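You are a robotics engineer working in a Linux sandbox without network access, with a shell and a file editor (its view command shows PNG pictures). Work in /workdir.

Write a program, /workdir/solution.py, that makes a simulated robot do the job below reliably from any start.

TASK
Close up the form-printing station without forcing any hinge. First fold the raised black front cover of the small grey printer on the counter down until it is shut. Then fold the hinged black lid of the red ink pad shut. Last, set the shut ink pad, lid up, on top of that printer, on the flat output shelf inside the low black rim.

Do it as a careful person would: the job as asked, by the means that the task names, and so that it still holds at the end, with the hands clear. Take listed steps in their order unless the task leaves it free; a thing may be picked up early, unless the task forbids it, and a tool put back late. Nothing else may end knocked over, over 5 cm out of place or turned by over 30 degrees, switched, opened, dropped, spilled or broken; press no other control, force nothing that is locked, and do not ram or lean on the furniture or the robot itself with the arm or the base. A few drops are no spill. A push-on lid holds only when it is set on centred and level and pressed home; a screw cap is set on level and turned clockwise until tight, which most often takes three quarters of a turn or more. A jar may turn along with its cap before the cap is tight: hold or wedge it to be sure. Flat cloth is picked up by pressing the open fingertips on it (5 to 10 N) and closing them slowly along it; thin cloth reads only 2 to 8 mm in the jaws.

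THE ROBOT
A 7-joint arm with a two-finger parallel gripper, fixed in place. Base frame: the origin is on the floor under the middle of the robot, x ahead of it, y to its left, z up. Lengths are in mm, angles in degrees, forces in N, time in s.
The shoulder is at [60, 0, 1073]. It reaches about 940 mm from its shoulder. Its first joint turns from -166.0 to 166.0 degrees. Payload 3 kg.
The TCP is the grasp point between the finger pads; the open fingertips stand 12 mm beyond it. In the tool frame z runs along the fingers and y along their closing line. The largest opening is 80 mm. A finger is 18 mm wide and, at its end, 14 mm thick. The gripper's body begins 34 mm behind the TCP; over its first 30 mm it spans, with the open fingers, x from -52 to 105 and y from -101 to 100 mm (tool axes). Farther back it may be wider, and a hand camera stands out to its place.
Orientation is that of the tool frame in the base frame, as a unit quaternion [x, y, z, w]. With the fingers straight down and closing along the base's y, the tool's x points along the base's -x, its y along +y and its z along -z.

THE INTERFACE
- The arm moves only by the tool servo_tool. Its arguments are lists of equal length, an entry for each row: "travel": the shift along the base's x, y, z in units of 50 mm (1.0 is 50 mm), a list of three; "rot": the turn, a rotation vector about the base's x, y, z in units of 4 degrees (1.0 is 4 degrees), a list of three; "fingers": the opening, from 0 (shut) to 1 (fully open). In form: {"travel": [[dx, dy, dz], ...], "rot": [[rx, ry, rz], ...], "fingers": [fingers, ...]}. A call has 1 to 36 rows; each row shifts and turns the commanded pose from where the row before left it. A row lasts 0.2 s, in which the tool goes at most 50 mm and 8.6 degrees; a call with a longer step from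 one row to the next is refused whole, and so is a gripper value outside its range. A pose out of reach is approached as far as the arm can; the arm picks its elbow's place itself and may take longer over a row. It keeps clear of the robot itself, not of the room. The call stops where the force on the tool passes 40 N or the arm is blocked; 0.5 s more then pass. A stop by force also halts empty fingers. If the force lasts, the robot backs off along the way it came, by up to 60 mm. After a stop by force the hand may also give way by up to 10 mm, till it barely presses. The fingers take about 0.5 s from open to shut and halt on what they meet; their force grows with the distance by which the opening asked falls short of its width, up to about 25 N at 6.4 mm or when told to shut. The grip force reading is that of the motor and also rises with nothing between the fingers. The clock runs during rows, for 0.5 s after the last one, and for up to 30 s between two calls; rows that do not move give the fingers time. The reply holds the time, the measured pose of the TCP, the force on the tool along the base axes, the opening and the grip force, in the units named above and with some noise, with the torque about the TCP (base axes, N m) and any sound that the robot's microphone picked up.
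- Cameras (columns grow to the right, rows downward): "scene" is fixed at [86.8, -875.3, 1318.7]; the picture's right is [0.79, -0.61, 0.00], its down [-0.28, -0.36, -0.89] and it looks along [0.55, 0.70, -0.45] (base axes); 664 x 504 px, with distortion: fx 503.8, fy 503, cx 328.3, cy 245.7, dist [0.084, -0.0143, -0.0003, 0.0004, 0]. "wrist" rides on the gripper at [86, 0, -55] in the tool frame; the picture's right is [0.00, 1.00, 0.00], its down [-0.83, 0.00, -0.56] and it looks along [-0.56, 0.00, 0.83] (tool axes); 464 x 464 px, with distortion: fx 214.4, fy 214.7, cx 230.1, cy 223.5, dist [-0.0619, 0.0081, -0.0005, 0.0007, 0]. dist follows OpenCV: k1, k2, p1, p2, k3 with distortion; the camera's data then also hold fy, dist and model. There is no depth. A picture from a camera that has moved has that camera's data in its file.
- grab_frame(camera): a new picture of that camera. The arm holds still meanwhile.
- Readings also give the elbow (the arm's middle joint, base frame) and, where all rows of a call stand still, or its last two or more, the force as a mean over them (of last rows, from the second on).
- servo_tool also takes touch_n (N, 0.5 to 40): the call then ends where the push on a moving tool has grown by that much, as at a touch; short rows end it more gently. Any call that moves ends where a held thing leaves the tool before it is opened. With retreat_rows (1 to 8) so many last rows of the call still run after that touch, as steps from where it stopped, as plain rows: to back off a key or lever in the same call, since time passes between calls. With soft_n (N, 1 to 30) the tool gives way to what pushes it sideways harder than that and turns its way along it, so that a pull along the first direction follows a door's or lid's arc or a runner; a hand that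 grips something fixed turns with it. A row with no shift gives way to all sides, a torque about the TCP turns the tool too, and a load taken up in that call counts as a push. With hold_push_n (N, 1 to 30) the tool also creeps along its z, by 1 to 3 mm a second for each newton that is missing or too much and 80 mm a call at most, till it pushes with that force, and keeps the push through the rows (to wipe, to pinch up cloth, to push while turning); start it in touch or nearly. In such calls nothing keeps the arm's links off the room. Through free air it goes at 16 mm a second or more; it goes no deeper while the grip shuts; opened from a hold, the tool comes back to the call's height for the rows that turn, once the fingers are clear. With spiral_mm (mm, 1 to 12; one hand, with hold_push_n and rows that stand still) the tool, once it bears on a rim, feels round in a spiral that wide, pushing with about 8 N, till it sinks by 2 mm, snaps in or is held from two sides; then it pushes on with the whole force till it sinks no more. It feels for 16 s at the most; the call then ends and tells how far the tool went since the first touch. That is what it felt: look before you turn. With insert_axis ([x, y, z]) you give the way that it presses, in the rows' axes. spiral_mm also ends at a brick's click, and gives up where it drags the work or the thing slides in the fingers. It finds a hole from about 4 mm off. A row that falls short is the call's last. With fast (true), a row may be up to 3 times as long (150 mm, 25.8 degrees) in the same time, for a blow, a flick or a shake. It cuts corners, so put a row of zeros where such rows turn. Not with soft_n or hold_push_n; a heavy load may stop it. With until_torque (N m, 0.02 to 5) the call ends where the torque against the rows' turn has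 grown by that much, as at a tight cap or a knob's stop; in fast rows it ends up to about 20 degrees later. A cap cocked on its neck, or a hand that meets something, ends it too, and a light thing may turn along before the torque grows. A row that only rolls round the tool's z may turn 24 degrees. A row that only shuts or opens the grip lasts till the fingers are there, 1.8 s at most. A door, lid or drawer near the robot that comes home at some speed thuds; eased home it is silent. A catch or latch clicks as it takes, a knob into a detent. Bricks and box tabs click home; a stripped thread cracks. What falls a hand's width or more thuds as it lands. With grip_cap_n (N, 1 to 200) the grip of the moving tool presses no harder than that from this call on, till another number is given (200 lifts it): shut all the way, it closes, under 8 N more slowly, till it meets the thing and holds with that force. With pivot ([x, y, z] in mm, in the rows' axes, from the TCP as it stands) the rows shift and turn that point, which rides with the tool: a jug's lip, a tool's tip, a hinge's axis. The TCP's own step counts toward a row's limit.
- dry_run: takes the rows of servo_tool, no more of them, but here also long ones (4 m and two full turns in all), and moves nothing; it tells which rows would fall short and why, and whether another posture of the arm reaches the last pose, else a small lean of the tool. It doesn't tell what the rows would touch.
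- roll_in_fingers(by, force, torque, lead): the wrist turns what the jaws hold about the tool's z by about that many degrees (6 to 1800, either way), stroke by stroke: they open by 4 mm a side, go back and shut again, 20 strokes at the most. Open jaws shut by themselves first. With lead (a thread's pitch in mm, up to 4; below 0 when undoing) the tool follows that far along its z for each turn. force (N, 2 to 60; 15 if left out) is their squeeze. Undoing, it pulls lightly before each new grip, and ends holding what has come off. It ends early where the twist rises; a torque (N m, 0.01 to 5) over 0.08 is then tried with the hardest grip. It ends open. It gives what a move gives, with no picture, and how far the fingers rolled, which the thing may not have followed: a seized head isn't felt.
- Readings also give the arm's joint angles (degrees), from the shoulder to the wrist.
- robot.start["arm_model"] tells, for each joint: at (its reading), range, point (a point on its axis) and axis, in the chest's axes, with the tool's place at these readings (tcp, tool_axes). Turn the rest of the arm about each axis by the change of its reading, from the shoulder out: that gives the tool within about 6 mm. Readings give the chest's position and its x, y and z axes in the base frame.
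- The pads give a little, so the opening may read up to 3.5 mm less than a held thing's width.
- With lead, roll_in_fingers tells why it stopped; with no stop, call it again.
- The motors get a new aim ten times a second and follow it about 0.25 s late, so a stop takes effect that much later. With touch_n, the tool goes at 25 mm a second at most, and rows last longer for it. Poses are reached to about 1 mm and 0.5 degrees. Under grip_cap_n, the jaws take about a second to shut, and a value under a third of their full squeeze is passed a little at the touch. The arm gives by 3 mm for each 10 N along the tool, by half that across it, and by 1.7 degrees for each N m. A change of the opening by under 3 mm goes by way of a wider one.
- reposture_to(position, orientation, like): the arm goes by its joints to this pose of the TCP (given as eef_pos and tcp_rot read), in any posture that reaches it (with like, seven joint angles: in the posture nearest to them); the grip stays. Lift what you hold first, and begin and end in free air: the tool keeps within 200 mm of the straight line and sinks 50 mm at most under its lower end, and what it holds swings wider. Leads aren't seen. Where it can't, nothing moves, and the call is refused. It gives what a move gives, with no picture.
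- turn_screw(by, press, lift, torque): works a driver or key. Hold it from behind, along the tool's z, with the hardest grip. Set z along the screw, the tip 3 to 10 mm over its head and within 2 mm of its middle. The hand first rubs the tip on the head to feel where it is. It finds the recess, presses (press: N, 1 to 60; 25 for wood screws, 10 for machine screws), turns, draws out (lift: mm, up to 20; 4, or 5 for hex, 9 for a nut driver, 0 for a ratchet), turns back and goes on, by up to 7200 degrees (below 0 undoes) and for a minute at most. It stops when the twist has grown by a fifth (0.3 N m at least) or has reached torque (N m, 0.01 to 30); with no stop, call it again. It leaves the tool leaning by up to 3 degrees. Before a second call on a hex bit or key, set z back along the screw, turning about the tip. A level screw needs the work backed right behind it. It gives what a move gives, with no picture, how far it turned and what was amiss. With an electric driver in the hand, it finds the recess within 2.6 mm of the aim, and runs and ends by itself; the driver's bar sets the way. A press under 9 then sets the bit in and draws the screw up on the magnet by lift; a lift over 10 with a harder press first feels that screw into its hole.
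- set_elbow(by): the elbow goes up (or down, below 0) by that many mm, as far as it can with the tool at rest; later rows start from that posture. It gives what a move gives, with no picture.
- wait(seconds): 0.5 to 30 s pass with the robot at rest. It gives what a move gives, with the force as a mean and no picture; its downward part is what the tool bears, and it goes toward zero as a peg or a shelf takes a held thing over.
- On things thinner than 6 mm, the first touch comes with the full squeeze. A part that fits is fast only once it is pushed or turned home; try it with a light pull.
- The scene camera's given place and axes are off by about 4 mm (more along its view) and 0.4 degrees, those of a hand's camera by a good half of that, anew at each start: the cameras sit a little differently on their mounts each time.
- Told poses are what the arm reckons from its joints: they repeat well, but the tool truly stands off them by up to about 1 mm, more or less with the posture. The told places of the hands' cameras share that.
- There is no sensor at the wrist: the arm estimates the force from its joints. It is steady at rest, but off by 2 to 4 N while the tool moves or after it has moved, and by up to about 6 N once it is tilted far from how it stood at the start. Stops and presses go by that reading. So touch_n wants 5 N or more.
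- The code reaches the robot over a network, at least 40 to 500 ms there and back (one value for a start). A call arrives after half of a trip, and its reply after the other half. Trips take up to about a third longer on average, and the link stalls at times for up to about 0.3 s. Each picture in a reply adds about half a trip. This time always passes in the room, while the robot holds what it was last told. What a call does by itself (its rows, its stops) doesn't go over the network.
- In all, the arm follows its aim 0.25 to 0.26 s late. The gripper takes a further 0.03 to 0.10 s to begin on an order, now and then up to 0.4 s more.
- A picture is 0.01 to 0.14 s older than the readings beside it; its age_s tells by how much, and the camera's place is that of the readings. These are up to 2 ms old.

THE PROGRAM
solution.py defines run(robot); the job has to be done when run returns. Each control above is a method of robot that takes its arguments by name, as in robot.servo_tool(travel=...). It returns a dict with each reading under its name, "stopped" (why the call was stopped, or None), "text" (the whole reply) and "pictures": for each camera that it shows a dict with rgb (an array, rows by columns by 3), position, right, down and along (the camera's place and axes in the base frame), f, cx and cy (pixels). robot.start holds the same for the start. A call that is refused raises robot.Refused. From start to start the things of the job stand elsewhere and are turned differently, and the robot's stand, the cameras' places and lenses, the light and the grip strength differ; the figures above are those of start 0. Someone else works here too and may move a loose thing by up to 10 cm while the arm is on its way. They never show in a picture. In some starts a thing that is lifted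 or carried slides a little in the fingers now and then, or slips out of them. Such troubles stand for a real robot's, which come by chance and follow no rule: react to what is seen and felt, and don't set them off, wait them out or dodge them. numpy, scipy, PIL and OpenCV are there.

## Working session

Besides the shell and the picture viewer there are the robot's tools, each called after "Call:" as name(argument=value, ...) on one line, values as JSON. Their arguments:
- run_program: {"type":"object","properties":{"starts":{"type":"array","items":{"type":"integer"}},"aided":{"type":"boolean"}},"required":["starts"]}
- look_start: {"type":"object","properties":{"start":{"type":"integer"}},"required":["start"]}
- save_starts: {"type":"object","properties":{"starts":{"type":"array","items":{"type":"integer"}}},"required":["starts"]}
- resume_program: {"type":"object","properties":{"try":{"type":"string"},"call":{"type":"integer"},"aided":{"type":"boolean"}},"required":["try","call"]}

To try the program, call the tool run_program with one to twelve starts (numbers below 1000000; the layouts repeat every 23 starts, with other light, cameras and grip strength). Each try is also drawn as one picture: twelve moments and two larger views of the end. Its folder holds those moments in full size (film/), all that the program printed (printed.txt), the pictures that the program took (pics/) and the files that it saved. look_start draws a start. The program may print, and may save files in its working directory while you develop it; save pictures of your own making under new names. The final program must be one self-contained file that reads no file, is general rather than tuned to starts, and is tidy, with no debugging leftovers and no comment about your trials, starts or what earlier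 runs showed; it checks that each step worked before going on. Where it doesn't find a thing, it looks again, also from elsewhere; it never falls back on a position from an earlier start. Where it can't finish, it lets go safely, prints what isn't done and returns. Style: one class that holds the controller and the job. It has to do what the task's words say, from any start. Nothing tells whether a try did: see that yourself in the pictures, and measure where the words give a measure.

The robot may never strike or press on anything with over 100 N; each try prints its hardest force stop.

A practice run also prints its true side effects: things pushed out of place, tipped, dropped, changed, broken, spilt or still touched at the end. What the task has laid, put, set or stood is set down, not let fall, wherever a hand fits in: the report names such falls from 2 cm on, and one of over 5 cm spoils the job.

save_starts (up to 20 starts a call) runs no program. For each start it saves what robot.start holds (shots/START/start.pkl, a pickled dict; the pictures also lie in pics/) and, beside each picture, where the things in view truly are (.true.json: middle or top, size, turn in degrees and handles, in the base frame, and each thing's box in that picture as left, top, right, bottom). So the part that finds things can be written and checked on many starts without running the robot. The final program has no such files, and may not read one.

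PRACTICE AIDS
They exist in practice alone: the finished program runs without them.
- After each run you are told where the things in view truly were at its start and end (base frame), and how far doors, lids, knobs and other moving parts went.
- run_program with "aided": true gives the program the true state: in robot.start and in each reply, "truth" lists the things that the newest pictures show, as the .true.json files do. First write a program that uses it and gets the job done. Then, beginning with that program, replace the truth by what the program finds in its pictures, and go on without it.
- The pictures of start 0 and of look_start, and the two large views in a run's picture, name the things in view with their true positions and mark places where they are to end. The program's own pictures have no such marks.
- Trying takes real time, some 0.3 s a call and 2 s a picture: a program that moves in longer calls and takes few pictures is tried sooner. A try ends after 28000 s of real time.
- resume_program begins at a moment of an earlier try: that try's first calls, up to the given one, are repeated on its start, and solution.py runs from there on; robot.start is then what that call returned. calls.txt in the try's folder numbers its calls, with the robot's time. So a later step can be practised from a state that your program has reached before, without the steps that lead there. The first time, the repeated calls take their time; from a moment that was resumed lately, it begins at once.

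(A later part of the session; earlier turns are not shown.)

View /workdir/v/scene0.png

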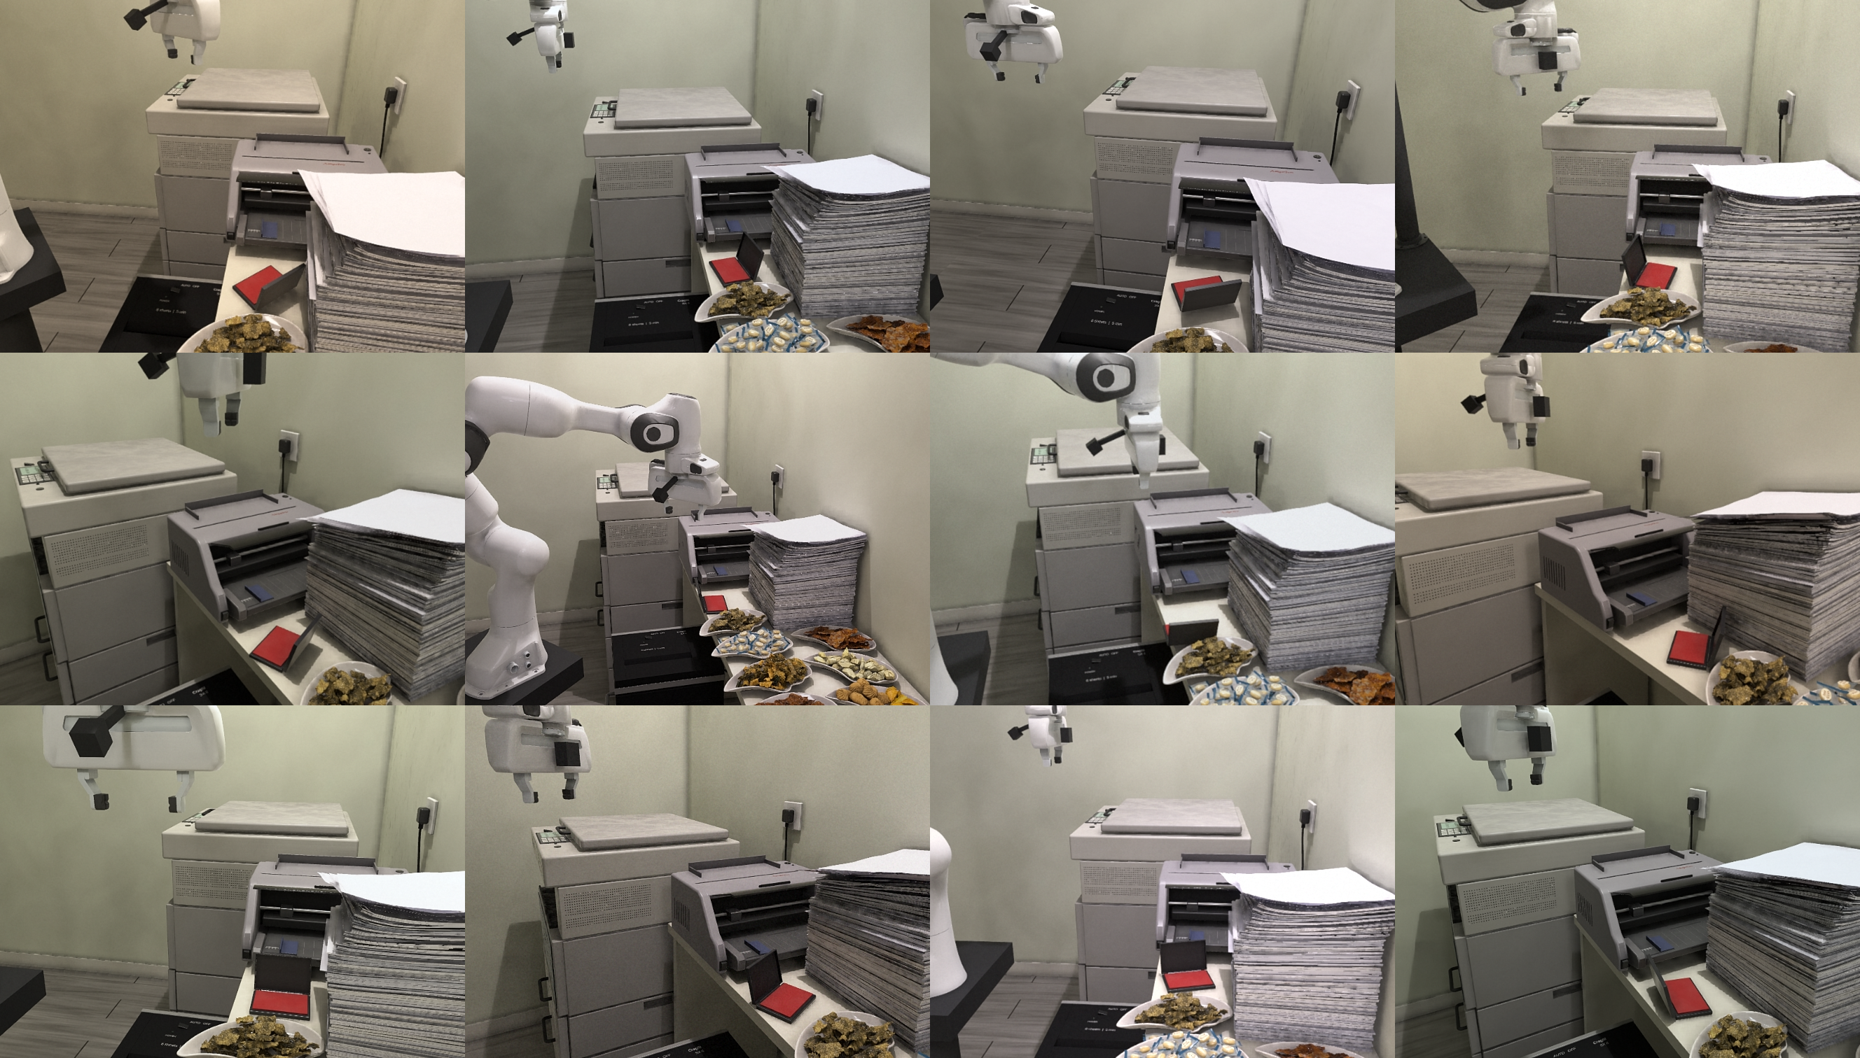

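View /workdir/v/scene1.png

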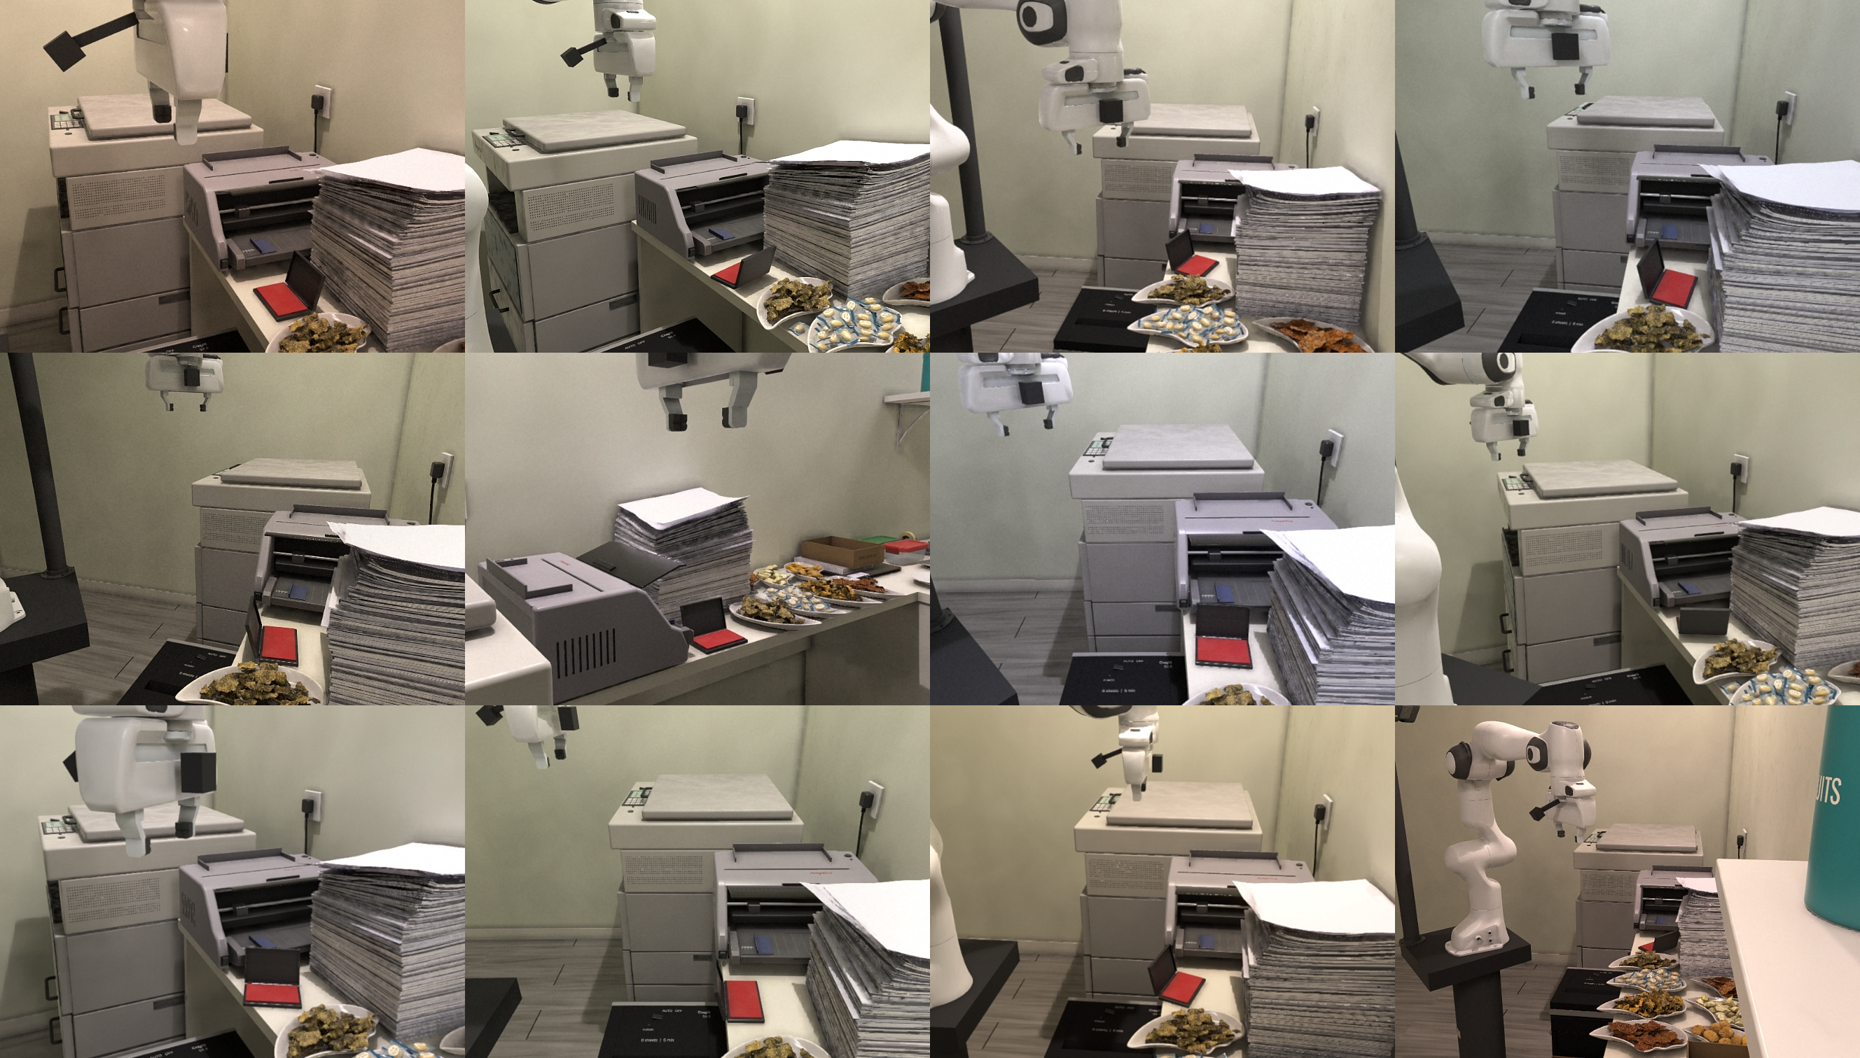

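View /workdir/v/wrist0.png

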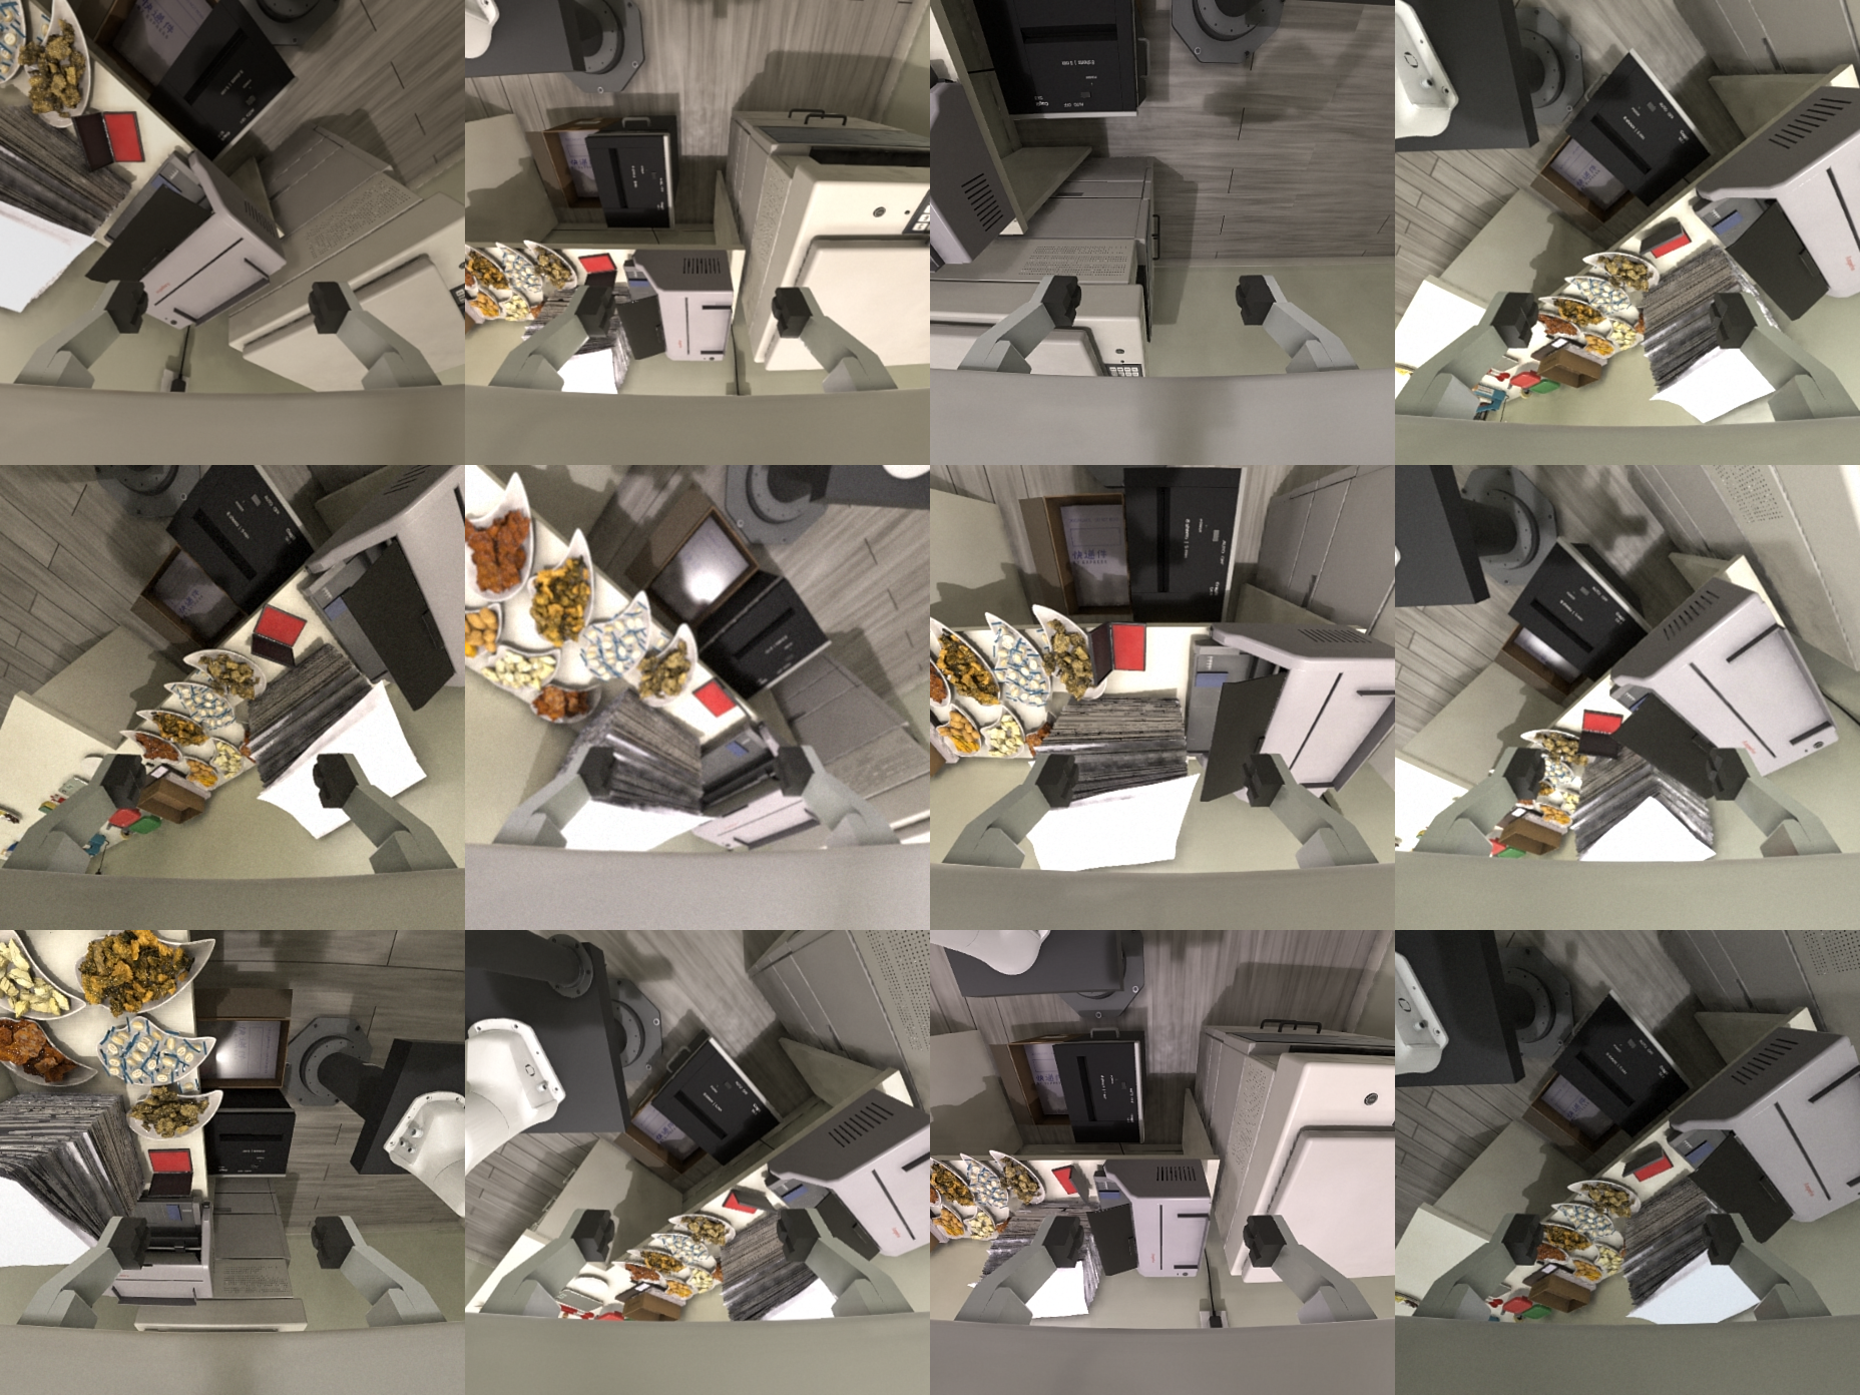

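```bash
cd /workdir; python3 - <<'E'
import pickle,os,numpy as np
from scipy.spatial.transform import Rotation as Ro
np.set_printoptions(precision=2,suppress=True)
for s in sorted(map(int,os.listdir('shots'))):
    d=pickle.load(open(f'shots/{s}/start.pkl','rb'))
    R=Ro.from_quat(d['tcp_rot']).as_matrix();w=d['pictures']['wrist'];sc=d['pictures']['scene']
    print(s,R.T@(w['position']-d['eef_pos']),R.T@w['along'],R.T@w['right'],w['f'],w['rgb'].shape,w['dist'][:2],w['model'],sc['f'],sc['rgb'].shape,sc['model'],d['joint angles'])
E
cat > solution.py <<'E'
import numpy as np, pickle
from scipy.spatial.transform import Rotation as Ro
def run(robot):
    st=robot.start
    T={t['name']:t for t in st['truth']} if isinstance(st['truth'],list) else None
    print(st['truth'])
    yaw=np.radians(T['printer output shelf']['yaw'])
    S=Ro.from_euler('z',yaw).as_matrix(); o=np.array(T['printer cover']['pivot']);o[2]=0
    cur=[st]
    w=st['pictures']['wrist'];R0=Ro.from_quat(st['tcp_rot']).as_matrix()
    cp=R0.T@(w['position']-st['eef_pos']);cR=R0.T@np.stack([w['right'],w['down'],w['along']],1)
    def go(p,R):
        r=cur[0];p0=np.array(r['eef_pos']);Ra=Ro.from_quat(r['tcp_rot'])
        rv=(Ro.from_matrix(R)*Ra.inv()).as_rotvec(degrees=True)
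        n=int(max(np.linalg.norm(p-p0)/35,np.linalg.norm(rv)/7,1))+1
        r=robot.servo_tool(travel=[list((p-p0)/n/50)]*n,rot=[list(rv/n/4)]*n,fingers=[1]*n)
        print(r['text'],list(r['pictures'].keys()),np.round(np.array(r['eef_pos'])-p,1));cur[0]=r
    def look(c,t,down):
        c=S@np.array(c,float)+o;t=S@np.array(t,float)+o;z=(t-c)/np.linalg.norm(t-c)
        d=S@np.array(down,float);y=d-z*(d@z);y/=np.linalg.norm(y)
        R=np.stack([np.cross(y,z),y,z],1)@cR.T
        go(c-R@cp,R)
        g=robot.grab_frame(camera='wrist');print(g.keys())
        out.append(g)
    out=[]
    for c,t,d in [((150,-300,1200),(150,-100,800),(0,1,0)),((150,-150,1200),(150,-100,800),(0,1,0)),((0,-150,1200),(0,-50,800),(0,1,0)),((-130,-150,1150),(-130,-50,900),(0,1,0)),((0,-250,1100),(0,-50,850),(0,1,0)),
        ((100,-350,1050),(100,-50,850),(0,1,-1)),((250,-350,1050),(200,-50,850),(0,1,-1)),((400,-330,1050),(200,-50,850),(0,1,-1)),((300,-330,930),(200,-50,780),(0,1,-1)),((150,-340,930),(150,-50,780),(0,1,-1)),((220,-260,980),(220,-90,760),(0,1,-1)),((220,-220,1050),(220,-90,760),(0,1,-1))]:
        look(c,t,d)
    pickle.dump((out,S,o),open('views.pkl','wb'))
    r=robot.dry_run(travel=[[10,0,0]],rot=[[0,0,0]],fingers=[1]);print(r)
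E
```

```text
0 [ 85.5    1.17 -53.4 ] [-0.56 -0.    0.83] [0. 1. 0.] 214.4 (464, 464, 3) [-0.06  0.01] radial 503.8 (504, 664, 3) radial [-13.0, -18.5, -14.7, 117.7, -4.7, 80.3, -26.2]
1 [ 86.3    0.23 -53.2 ] [-0.56  0.    0.83] [ 0.  1. -0.] 214.4 (464, 464, 3) [-0.06  0.01] radial 680.7 (504, 664, 3) radial [64.4, -7.4, 0.7, 105.4, 0.1, 82.0, 65.1]
2 [ 86.9   -1.01 -52.7 ] [-0.56 -0.    0.83] [-0.  1.  0.] 214.4 (464, 464, 3) [-0.06  0.01] radial 543.6 (504, 664, 3) radial [-14.0, -26.8, -22.9, 133.1, -10.7, 72.1, -31.3]
3 [ 86.3    0.89 -53.3 ] [-0.56 -0.    0.83] [-0.  1.  0.] 214.4 (464, 464, 3) [-0.06  0.01] radial 680.7 (504, 664, 3) radial [75.6, -24.2, 4.9, 130.3, 2.1, 73.6, 79.4]
4 [ 84.7   0.  -53.2] [-0.56 -0.    0.83] [0. 1. 0.] 214.4 (464, 464, 3) [-0.06  0.01] radial 536.9 (504, 664, 3) radial [40.5, -8.6, 2.7, 106.9, 0.4, 81.7, 43.1]
5 [ 85.49   0.93 -53.47] [-0.56  0.    0.83] [-0.  1. -0.] 214.4 (464, 464, 3) [-0.06  0.01] radial 680.7 (504, 664, 3) radial [0.8, -30.4, -44.2, 126.3, -21.3, 77.3, -34.5]
6 [ 84.5   0.5 -53.2] [-0.56  0.    0.83] [ 0.  1. -0.] 214.4 (464, 464, 3) [-0.06  0.01] radial 680.7 (504, 664, 3) radial [15.4, -12.2, 0.9, 122.1, 0.2, 70.1, 16.1]
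7 [ 86.3  -1.1 -53.2] [-0.56 -0.    0.83] [-0.  1.  0.] 214.4 (464, 464, 3) [-0.06  0.01] radial 549.1 (504, 664, 3) radial [79.8, -2.8, 0.9, 109.5, 0.0, 73.3, 80.6]
8 [ 85.3   -1.27 -53.4 ] [-0.56  0.    0.83] [ 0.  1. -0.] 214.4 (464, 464, 3) [-0.06  0.01] radial 616.8 (504, 664, 3) radial [-111.2, -0.3, -1.5, 103.8, 0.0, 76.5, -112.6]
9 [ 86.1   -1.13 -52.7 ] [-0.56 -0.    0.83] [-0.  1.  0.] 214.4 (464, 464, 3) [-0.06  0.01] radial 558.5 (504, 664, 3) radial [66.0, -33.6, 27.7, 134.2, 15.3, 76.8, 86.0]
10 [ 86.8   -0.62 -53.4 ] [-0.56 -0.    0.83] [-0.  1.  0.] 214.4 (464, 464, 3) [-0.06  0.01] radial 680.7 (504, 664, 3) radial [46.6, -32.1, 4.3, 126.1, 2.3, 85.9, 50.0]
11 [ 84.91   0.81 -53.23] [-0.56 -0.    0.83] [0. 1. 0.] 214.4 (464, 464, 3) [-0.06  0.01] radial 538.2 (504, 664, 3) radial [71.8, -16.7, 10.7, 119.7, 3.2, 76.7, 81.4]
12 [ 85.2   -0.17 -52.7 ] [-0.56  0.    0.83] [0. 1. 0.] 214.4 (464, 464, 3) [-0.06  0.01] radial 680.7 (504, 664, 3) radial [-22.6, -34.5, -3.9, 132.6, -2.2, 81.8, -25.4]
13 [ 85.91   0.6  -53.43] [-0.56  0.    0.83] [0. 1. 0.] 214.4 (464, 464, 3) [-0.06  0.01] radial 680.7 (504, 664, 3) radial [10.8, -37.7, 1.8, 137.4, 1.1, 80.3, 11.9]
14 [ 85.2   0.9 -53.4] [-0.56 -0.    0.83] [0. 1. 0.] 214.4 (464, 464, 3) [-0.06  0.01] radial 680.7 (504, 664, 3) radial [24.9, -13.7, 0.9, 121.6, 0.2, 72.1, 25.8]
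15 [ 85.3   -1.24 -53.37] [-0.56  0.    0.83] [ 0.  1. -0.] 214.4 (464, 464, 3) [-0.06  0.01] radial 498.0 (504, 664, 3) radial [55.9, -19.8, 1.5, 126.3, 0.4, 73.5, 57.1]
16 [ 86.9   -0.67 -53.3 ] [-0.56  0.    0.83] [-0.  1. -0.] 214.4 (464, 464, 3) [-0.06  0.01] radial 492.0 (504, 664, 3) radial [65.7, -7.6, 24.1, 103.9, 3.1, 83.1, 89.3]
17 [ 85.1    0.63 -53.4 ] [-0.56  0.    0.83] [ 0.  1. -0.] 214.4 (464, 464, 3) [-0.06  0.01] radial 680.7 (504, 664, 3) radial [10.6, -13.9, -36.3, 111.8, -8.3, 79.6, -23.3]
18 [ 85.8  -1.5 -53.1] [-0.56 -0.    0.83] [-0.  1.  0.] 214.4 (464, 464, 3) [-0.06  0.01] radial 542.4 (504, 664, 3) radial [59.4, -35.4, 29.9, 130.6, 17.0, 81.4, 81.9]
19 [ 86.19   1.   -53.47] [-0.56 -0.    0.83] [-0.  1.  0.] 214.4 (464, 464, 3) [-0.06  0.01] radial 680.7 (504, 664, 3) radial [61.6, -15.1, 43.6, 117.8, 10.7, 73.5, 101.1]
20 [ 85.6  -1.5 -53.3] [-0.56  0.    0.83] [-0.  1. -0.] 214.4 (464, 464, 3) [-0.06  0.01] radial 648.5 (504, 664, 3) radial [26.8, -41.1, 2.8, 145.2, 1.9, 75.8, 28.4]
21 [ 85.1   0.8 -53.4] [-0.56 -0.    0.83] [-0.  1.  0.] 214.4 (464, 464, 3) [-0.06  0.01] radial 538.4 (504, 664, 3) radial [37.3, -36.0, 5.3, 129.6, 3.1, 86.3, 41.3]
22 [ 84.3   0.6 -53.2] [-0.56  0.    0.83] [-0.  1. -0.] 214.4 (464, 464, 3) [-0.06  0.01] radial 680.7 (504, 664, 3) radial [23.9, -12.3, 0.5, 117.4, 0.1, 75.0, 24.4]
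23 [ 84.81   0.67 -53.43] [-0.56 -0.    0.83] [-0.  1.  0.] 214.4 (464, 464, 3) [-0.06  0.01] radial 680.7 (504, 664, 3) radial [-83.7, -3.8, -2.1, 100.4, -0.2, 83.4, -85.9]
24 [ 85.71  -1.3  -53.03] [-0.56 -0.    0.83] [-0.  1.  0.] 214.4 (464, 464, 3) [-0.06  0.01] radial 611.0 (504, 664, 3) radial [-2.4, -27.1, -3.9, 122.5, -1.8, 84.6, -5.7]
25 [ 85.9   1.4 -53.4] [-0.56 -0.    0.83] [-0.  1.  0.] 214.4 (464, 464, 3) [-0.06  0.01] radial 563.9 (504, 664, 3) radial [-9.2, -25.5, -31.3, 126.7, -13.3, 75.8, -34.6]
46 [ 86.4   0.2 -53.7] [-0.56  0.    0.83] [-0.  1. -0.] 214.4 (464, 464, 3) [-0.06  0.01] radial 522.3 (504, 664, 3) radial [-64.2, -26.4, -1.4, 135.8, -0.6, 70.6, -65.3]
47 [ 85.7   1.2 -53.2] [-0.56 -0.    0.83] [0. 1. 0.] 214.4 (464, 464, 3) [-0.06  0.01] radial 533.9 (504, 664, 3) radial [30.0, -12.7, 0.8, 117.3, 0.2, 75.4, 30.8]
```

Call:
run_program(starts=[0], aided=true)

```text
start 0: the program ran to its end; ended at 31 s after 25 calls; force stops 0; side effects: none; picture: runs/004_start0/film.png
truly, at the start (base frame, mm): printer cover middle [652.0, -411.0, 937.0], turned to 80.0 degrees (shut 0.0, open 135.0); ink pad lid middle [479.0, -521.0, 802.0], turned to 105.1 degrees (shut 0.0, open 178.0); ink pad middle [480.0, -469.0, 766.0], turned 179.0 degrees; printer output shelf top [785.0, -276.0, 931.0], turned -135.0 degrees; printer power switch middle [510.0, -319.0, 789.0], turned to -12.0 degrees (shut -12.0, open 12.0); paper guide middle [578.0, -376.0, 813.0], slid to 0.0 (shut 0.0, open 34.0)
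truly, at the end (base frame, mm): printer cover middle [652.0, -411.0, 937.0], turned to 80.0 degrees (shut 0.0, open 135.0); ink pad lid middle [479.0, -521.0, 802.0], turned to 105.1 degrees (shut 0.0, open 178.0); ink pad middle [480.0, -469.0, 766.0], turned 179.0 degrees; printer output shelf top [785.0, -276.0, 931.0], turned -135.0 degrees; fish skin crisp middle [390.0, -538.0, 797.0], turned 160.0 degrees; fish skin crisp middle [357.0, -527.0, 798.0], turned 162.0 degrees; fish skin crisp middle [371.0, -538.0, 790.0], turned 153.0 degrees; paper guide middle [578.0, -376.0, 813.0], slid to 0.0 (shut 0.0, open 34.0); fish skin crisp middle [369.0, -560.0, 802.0], turned 143.0 degrees; printer power switch middle [510.0, -319.0, 789.0], turned to -12.0 degrees (shut -12.0, open 12.0); fish skin crisp middle [397.0, -561.0, 792.0], turned 166.0 degrees; fish skin crisp middle [345.0, -544.0, 789.0], turned 143.0 degrees; fish skin crisp middle [335.0, -521.0, 781.0], turned 174.0 degrees; fish skin crisp middle [398.0, -555.0, 779.0], turned 136.0 degrees; fish skin crisp middle [343.0, -561.0, 797.0], turned 167.0 degrees; fish skin crisp middle [361.0, -562.0, 790.0], turned 151.0 degrees
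truly, parts that move: printer cover turns from 0 (shut) to 135 (open) degrees: 80 at the start, 80 to 80 on the way, 80 at the end; ink pad lid turns from 0 (shut) to 178 (open) degrees: 105.1 at the start, 105.1 to 105.1 on the way, 105.1 at the end; printer power switch turns from -12 (shut) to 12 (open) degrees: -12 at the start, -12 to -12 on the way, -12 at the end; paper guide slides from 0 (shut) to 34 (open) mm: 0 at the start, 0 to 0 on the way, 0 at the end; print key slides from 0 (shut) to 2 (open) mm: -0 at the start, -0 to -0 on the way, -0 at the end; copier lid turns from 0 (shut) to 80 (open) degrees: -0 at the start, -0 to -0 on the way, -0 at the end
37.0], 'handles': [[583.0, -407.0, 949.0]], 'moves': 'turns', 'axis': [-0.71, 0.71, 0.0], 'pivot': [689.0, -372.0, 921.0], 'now': 80.0, 'shut_open': [0.0, 135.0]}, {'name': 'ink pad lid', 'centre': [479.0, -521.0, 802.0], 'handles': [[478.0, -529.0, 837.0]], 'moves': 'turns', 'axis': [1.0, -0.02, 0.0], 'pivot': [479.0, -506.0, 768.0], 'now': 105.1, 'shut_open': [0.0, 178.0]}, {'name': 'ink pad', 'centre': [480.0, -469.0, 766.0], 'size': [110.0, 72.0, 11.0], 'yaw': 179.0, 'tilt': 0, 'foot_top_z': [760.0, 771.0]}, {'name': 'printer output shelf', 'top': [785.0, -276.0, 931.0], 'size': [108.0, 236.0], 'yaw': -135.0}, {'name': 'fish skin crisp', 'centre': [390.0, -538.0, 797.0], 'size': [32.0, 21.0, 7.0], 'yaw': 160.0, 'tilt': 7, 'foot_top_z': [792.0, 803.0]}, {'name': 'fish skin crisp', 'centre': [357.0, -527.0, 798.0], 'size': [29.0, 16.0, 7.0], 'yaw': 162.0, 'tilt': 7, 'foot_top_z': [793.0, 803.0]}, {'name': 'fish skin crisp', 'centre': [371.0, -538.0, 790.0], 'size': [49.0, 23.0, 9.0], 'yaw': 153.0, 'tilt': 7, 'foot_top_z': [784.0, 797.0]}, {'name': 'paper guide', 'centre': [578.0, -376.0, 813.0], 'handles':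 [[560.0, -376.0, 818.0]], 'moves': 'slides', 'axis': [-0.71, 0.71, 0.0], 'now': 0.0, 'shut_open': [0.0, 34.0]}, {'name': 'fish skin crisp', 'centre': [369.0, -560.0, 802.0], 'size': [36.0, 26.0, 8.0], 'yaw': 143.0, 'tilt': 16, 'foot_top_z': [792.0, 811.0]}, {'name': 'printer power switch', 'centre': [510.0, -319.0, 789.0], 'handles': [[508.0, -321.0, 788.0]], 'moves': 'turns', 'axis': [-0.71, 0.71, 0.0], 'pivot': [510.0, -319.0, 789.0], 'now': -12.0, 'shut_open': [-12.0, 12.0]}, {'name': 'fish skin crisp', 'centre': [397.0, -561.0, 792.0], 'size': [30.0, 23.0, 8.0], 'yaw': 166.0, 'tilt': 27, 'foot_top_z': [781.0, 804.0]}, {'name': 'fish skin crisp', 'centre': [345.0, -544.0, 789.0], 'size': [20.0, 22.0, 9.0], 'yaw': 143.0, 'tilt': 55, 'foot_top_z': [774.0, 803.0]}, {'name': 'fish skin crisp', 'centre': [335.0, -521.0, 781.0], 'size': [40.0, 29.0, 8.0], 'yaw': 174.0, 'tilt': 0, 'foot_top_z': [778.0, 785.0]}, {'name': 'fish skin crisp', 'centre': [398.0, -555.0, 779.0], 'size': [43.0, 24.0, 8.0], 'yaw': 136.0, 'tilt': 10, 'foot_top_z': [771.0, 787.0]}, {'name': 'fish skin crisp', 'centre': [343.0, -561.0, 797.0], 'size': [15.0, 11.0, 7.0], 'yaw': 167.0, 'tilt': 2, 'foot_top_z': [794.0, 801.0]}, {'name': 'fish skin crisp', 'centre': [361.0, -562.0, 790.0], 'size': [39.0, 27.0, 7.0], 'yaw': 151.0, 'tilt': 2, 'foot_top_z': [786.0, 794.0]}], 'pictures': {}}
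```

```bash
cd /workdir; ls runs/004_start0 runs/004_start0/pics; cut -c1-420 runs/004_start0/printed.txt | sed -n '2,18p'; tail -1 runs/004_start0/printed.txt | cut -c1-900; head -5 runs/004_start0/calls.txt | cut -c1-300; python3 -c "
from PIL import Image
import glob
fs=sorted(glob.glob('runs/004_start0/pics/*wrist.png'))[1:]
print(len(fs))
im=Image.new('RGB',(464*4,464*3))
for i,f in enumerate(fs[-12:]): im.paste(Image.open(f),(i%4*464,i//4*464))
im.save('v/a.png')"
```

```text
runs/004_start0:
calls.txt
film
film.png
pics
printed.txt
solution.py
views.pkl

runs/004_start0/pics:
000_scene.json
000_scene.png
000_wrist.json
000_wrist.png
002_wrist.json
002_wrist.png
004_wrist.json
004_wrist.png
007_wrist.json
007_wrist.png
009_wrist.json
009_wrist.png
011_wrist.json
011_wrist.png
014_wrist.json
014_wrist.png
016_wrist.json
016_wrist.png
018_wrist.json
018_wrist.png
021_wrist.json
021_wrist.png
023_wrist.json
023_wrist.png
026_wrist.json
026_wrist.png
028_wrist.json
028_wrist.png
time: 2.0
eef_pos: [424.9, -322.1, 1135.3]
tcp_rot: [0.383, 0.921, 0.028, -0.062]
contact_force: [-1.6, 0.6, 1.7]
moment: [-0.06, -0.11, 0.09]
finger_gap: 80.0
finger_force: 0.0
joint angles: [-21.6, -8.6, -18.9, 116.8, -2.0, 79.1, 5.5]
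elbow: [78.1, -36.1, 1397.0]
joints allow a turn about the tool's z of: [110.0, -260.0]
chest position: [-0.1, -0.2, 1072.9]
chest axes: [[1.0, 0.0, 0.0001], [0.0, 1.0, 0.0001], [-0.0001, -0.0001, 1.0]] [] [-0.1 -0.4 -0.5]
dict_keys(['stopped', 'text', 'taken', 'truth', 'pictures'])
time: 3.8
eef_pos: [513.1, -409.6, 1113.2]
tcp_rot: [0.372, 0.899, 0.086, -0.215]
contact_force: [-1.1, 0.8, 1.2]
{'stopped': None, 'text': 'would fall short: row 1 (row 1: the arm is stretched; short by 242.0 mm and 0.0 degrees; no clear posture reaches the last pose from here)', 'would fall short': 'row 1 (row 1: the arm is stretched; short by 242.0 mm and 0.0 degrees; no clear posture reaches the last pose from here)', 'truth': [{'name': 'printer cover', 'centre': [652.0, -411.0, 937.0], 'handles': [[583.0, -407.0, 949.0]], 'moves': 'turns', 'axis': [-0.71, 0.71, 0.0], 'pivot': [689.0, -372.0, 921.0], 'now': 80.0, 'shut_open': [0.0, 135.0]}, {'name': 'ink pad lid', 'centre': [479.0, -521.0, 802.0], 'handles': [[478.0, -529.0, 837.0]], 'moves': 'turns', 'axis': [1.0, -0.02, 0.0], 'pivot': [479.0, -506.0, 768.0], 'now': 105.1, 'shut_open': [0.0, 178.0]}, {'name': 'ink pad', 'centre': [480.0, -469.0, 766.0], 'size': [110.0, 72.0, 11.0], 'yaw': 179.0, 'tilt': 0, 'foot_top_z': [760.0, 771.0]}, {'name'
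1 2.0 s servo_tool
2 2.1 s grab_frame
3 3.8 s servo_tool
4 3.9 s grab_frame
5 5.5 s servo_tool
12
```

View /workdir/v/a.png

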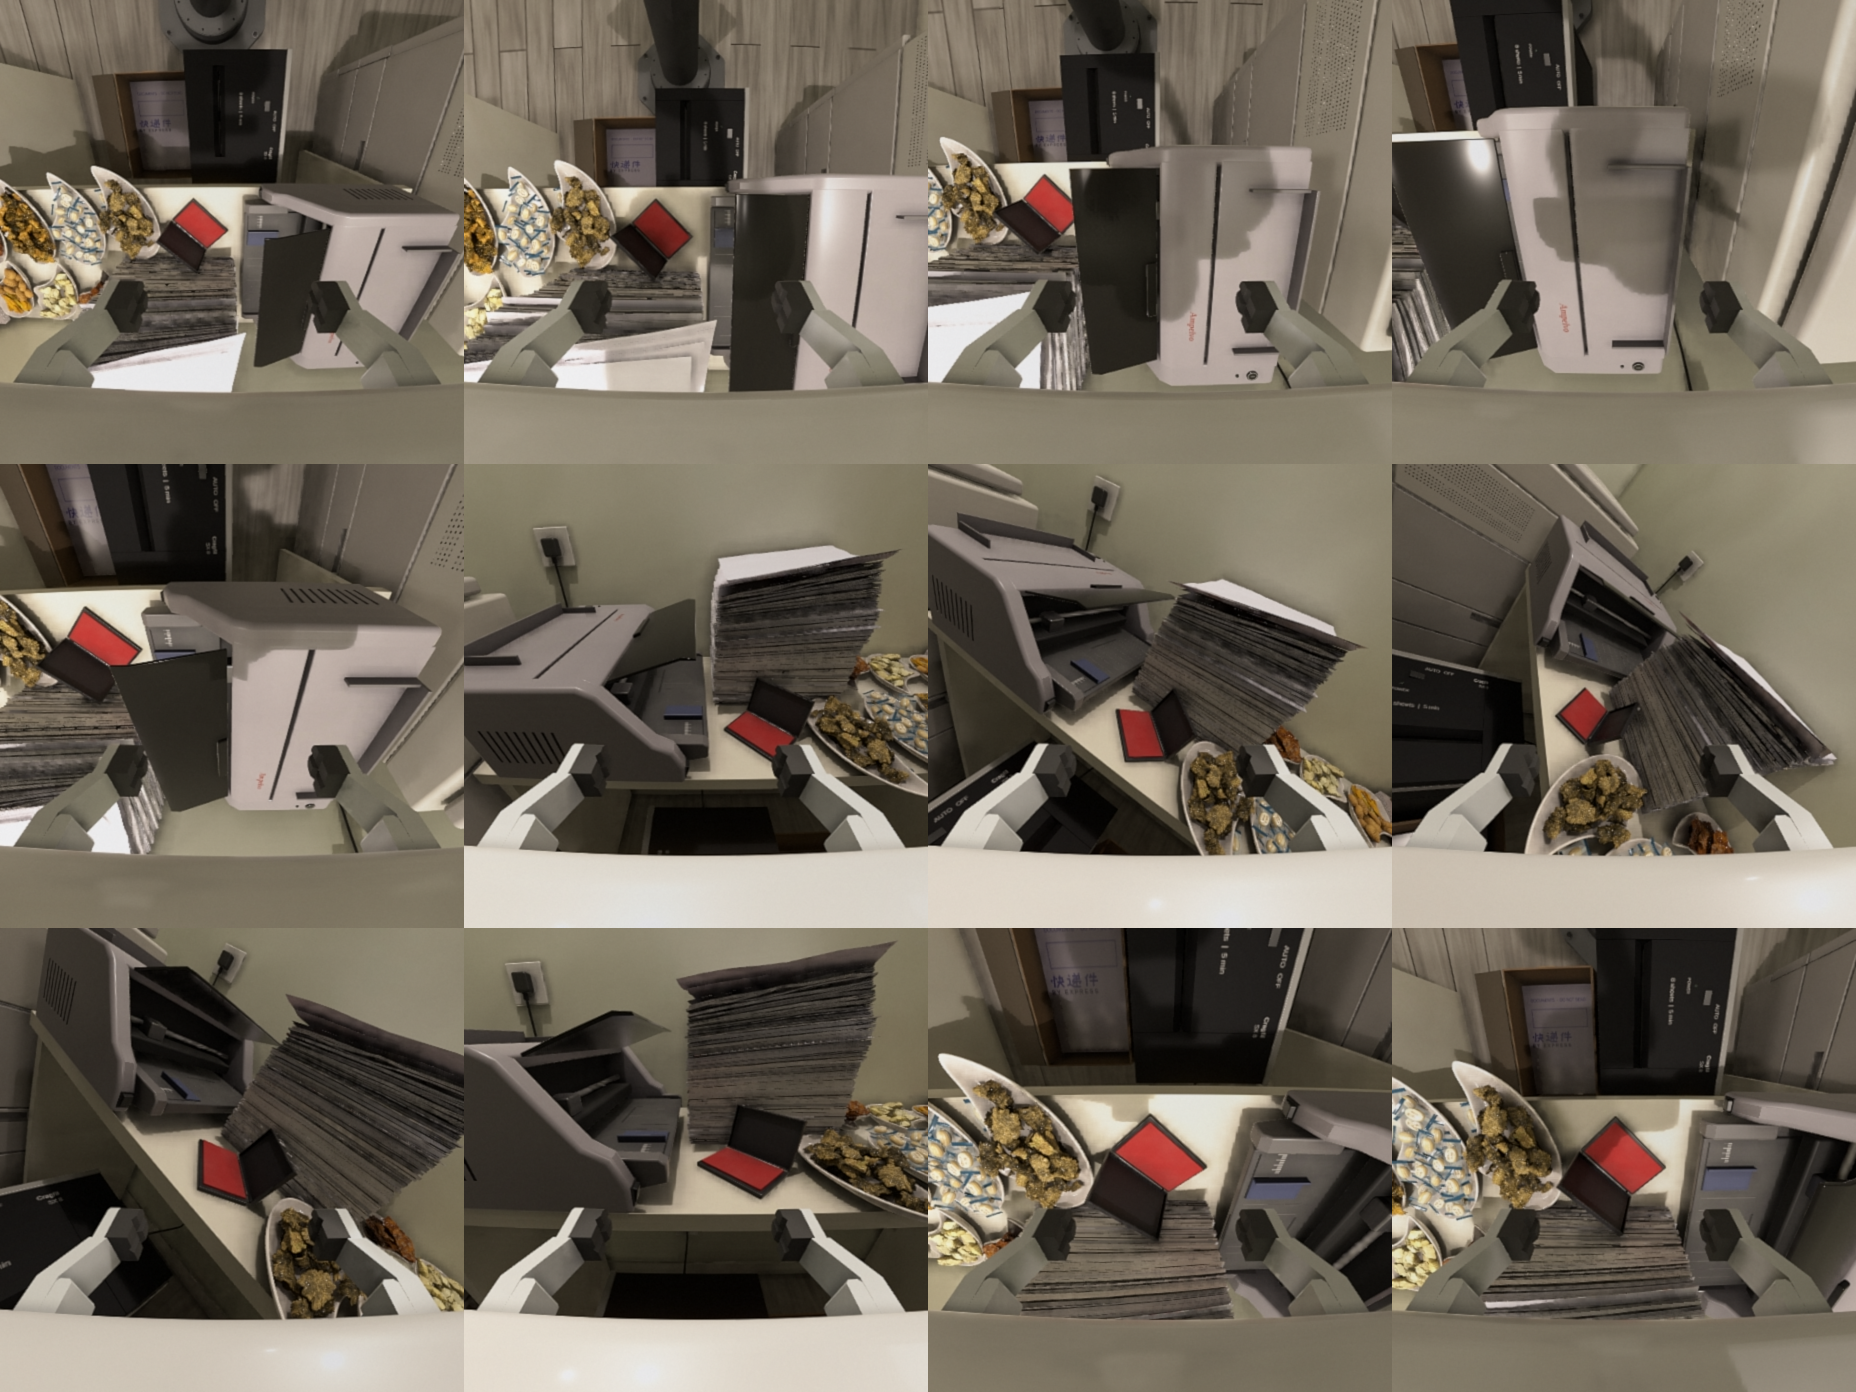

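```bash
cd /workdir; cat > lib.py <<'E'
import numpy as np, cv2, pickle, json
from PIL import Image
np.set_printoptions(precision=1,suppress=True,linewidth=160)
class Cam:
    def __init__(s,p,S=np.eye(3),o=np.zeros(3)):
        s.rgb=p['rgb'];s.c=S.T@(np.array(p['position'])-o);s.R=np.stack([p['right'],p['down'],p['along']])@S
        s.K=np.array([[p['f'],0,p['cx']],[0,p['fy'],p['cy']],[0,0,1.]]);s.d=np.array(p['dist'],float)
    def proj(s,P):
        q=(np.asarray(P,float)-s.c)@s.R.T;z=np.maximum(q[...,2],1e-3);x=q[...,0]/z;y=q[...,1]/z;r=np.minimum(x*x+y*y,4);k1,k2,p1,p2,k3=s.d
        f=1+k1*r+k2*r*r
        return np.stack([s.K[0,0]*(x*f+2*p1*x*y+p2*(r+2*x*x))+s.K[0,2],s.K[1,1]*(y*f+p1*(r+2*y*y)+2*p2*x*y)+s.K[1,2]],-1)
    def ray(s,uv):
        n=cv2.undistortPointsIter(np.array(uv,float).reshape(-1,1,2),s.K,s.d,None,None,(3,30,1e-8)).reshape(-1,2)
        r=np.c_[n,np.ones(len(n))]@s.R;return r/np.linalg.norm(r,axis=1,keepdims=True)
    def plane(s,uv,ax,v):
        r=s.ray(uv);return s.c+r*((v-s.c[ax])/r[:,ax])[:,None]
    def ortho(s,ax,v,ra,rb,sc=2,grid=50,gain=1):
        a=np.arange(ra[0],ra[1],1/sc);b=np.arange(rb[1],rb[0],-1/sc);A,B=np.meshgrid(a,b)
        L=[A,B];L.insert(ax,np.full_like(A,v));uv=s.proj(np.stack(L,-1)).astype(np.float32)
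        im=cv2.remap(s.rgb,uv[...,0],uv[...,1],cv2.INTER_CUBIC)
        im=(255*(im/255.)**(1/gain)).astype(np.uint8)
        if grid:
            for x in range(int(np.ceil(ra[0]/grid))*grid,ra[1],grid):
                i=int((x-ra[0])*sc);im[::4,i]=(0,255,0);cv2.putText(im,str(x),(i+2,12),0,.4,(255,255,0))
            for y in range(int(np.ceil(rb[0]/grid))*grid+ (grid if rb[0]%grid==0 else 0),rb[1],grid):
                j=int((rb[1]-y)*sc);im[j,::4]=(0,255,0);cv2.putText(im,str(y),(2,j-2),0,.4,(255,255,0))
        return im
def tri(obs):
    A=np.zeros((3,3));b=np.zeros(3)
    for c,uv in obs:
        r=c.ray(uv)[0];M=np.eye(3)-np.outer(r,r);A+=M;b+=M@c.c
    P=np.linalg.solve(A,b);return P,[round(float(np.linalg.norm(c.proj(P)-uv)),1) for c,uv in obs]
def sheet(ims,n,path):
    h=max(i.shape[0] for i in ims);w=max(i.shape[1] for i in ims);out=np.zeros((h*((len(ims)+n-1)//n),w*n,3),np.uint8)
    for k,i in enumerate(ims):
        if i.ndim==2:i=np.dstack([i]*3)
        out[k//n*h:k//n*h+i.shape[0],k%n*w:k%n*w+i.shape[1]]=i
    Image.fromarray(out).save(path)
E
python3 - <<'E'
from lib import *
out,S,o=pickle.load(open('runs/004_start0/views.pkl','rb'))
C=[Cam(g['pictures']['wrist'],S,o) for g in out]
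for c in C:print(c.c)
sheet([C[i].ortho(2,931,(-250,150),(-220,220),2,gain=1.3) for i in (2,3)]+[C[i].ortho(2,760,(50,450),(-260,100),2,gain=1.3) for i in (1,11)],2,'v/a.png')
E
```

```text
[ 150.7 -300.2 1200.2]
[ 150.  -150.5 1199.8]
[   0.2 -150.  1200.6]
[-129.6 -151.1 1150.4]
[   0.4 -250.9 1099.8]
[  99.4 -352.7 1048.8]
[ 249.1 -352.1 1048.8]
[ 400.  -331.6 1048.6]
[ 299.2 -332.3  928.6]
[ 147.8 -342.   929. ]
[ 219.3 -261.7  980.1]
[ 220.8 -220.3 1050.1]
```

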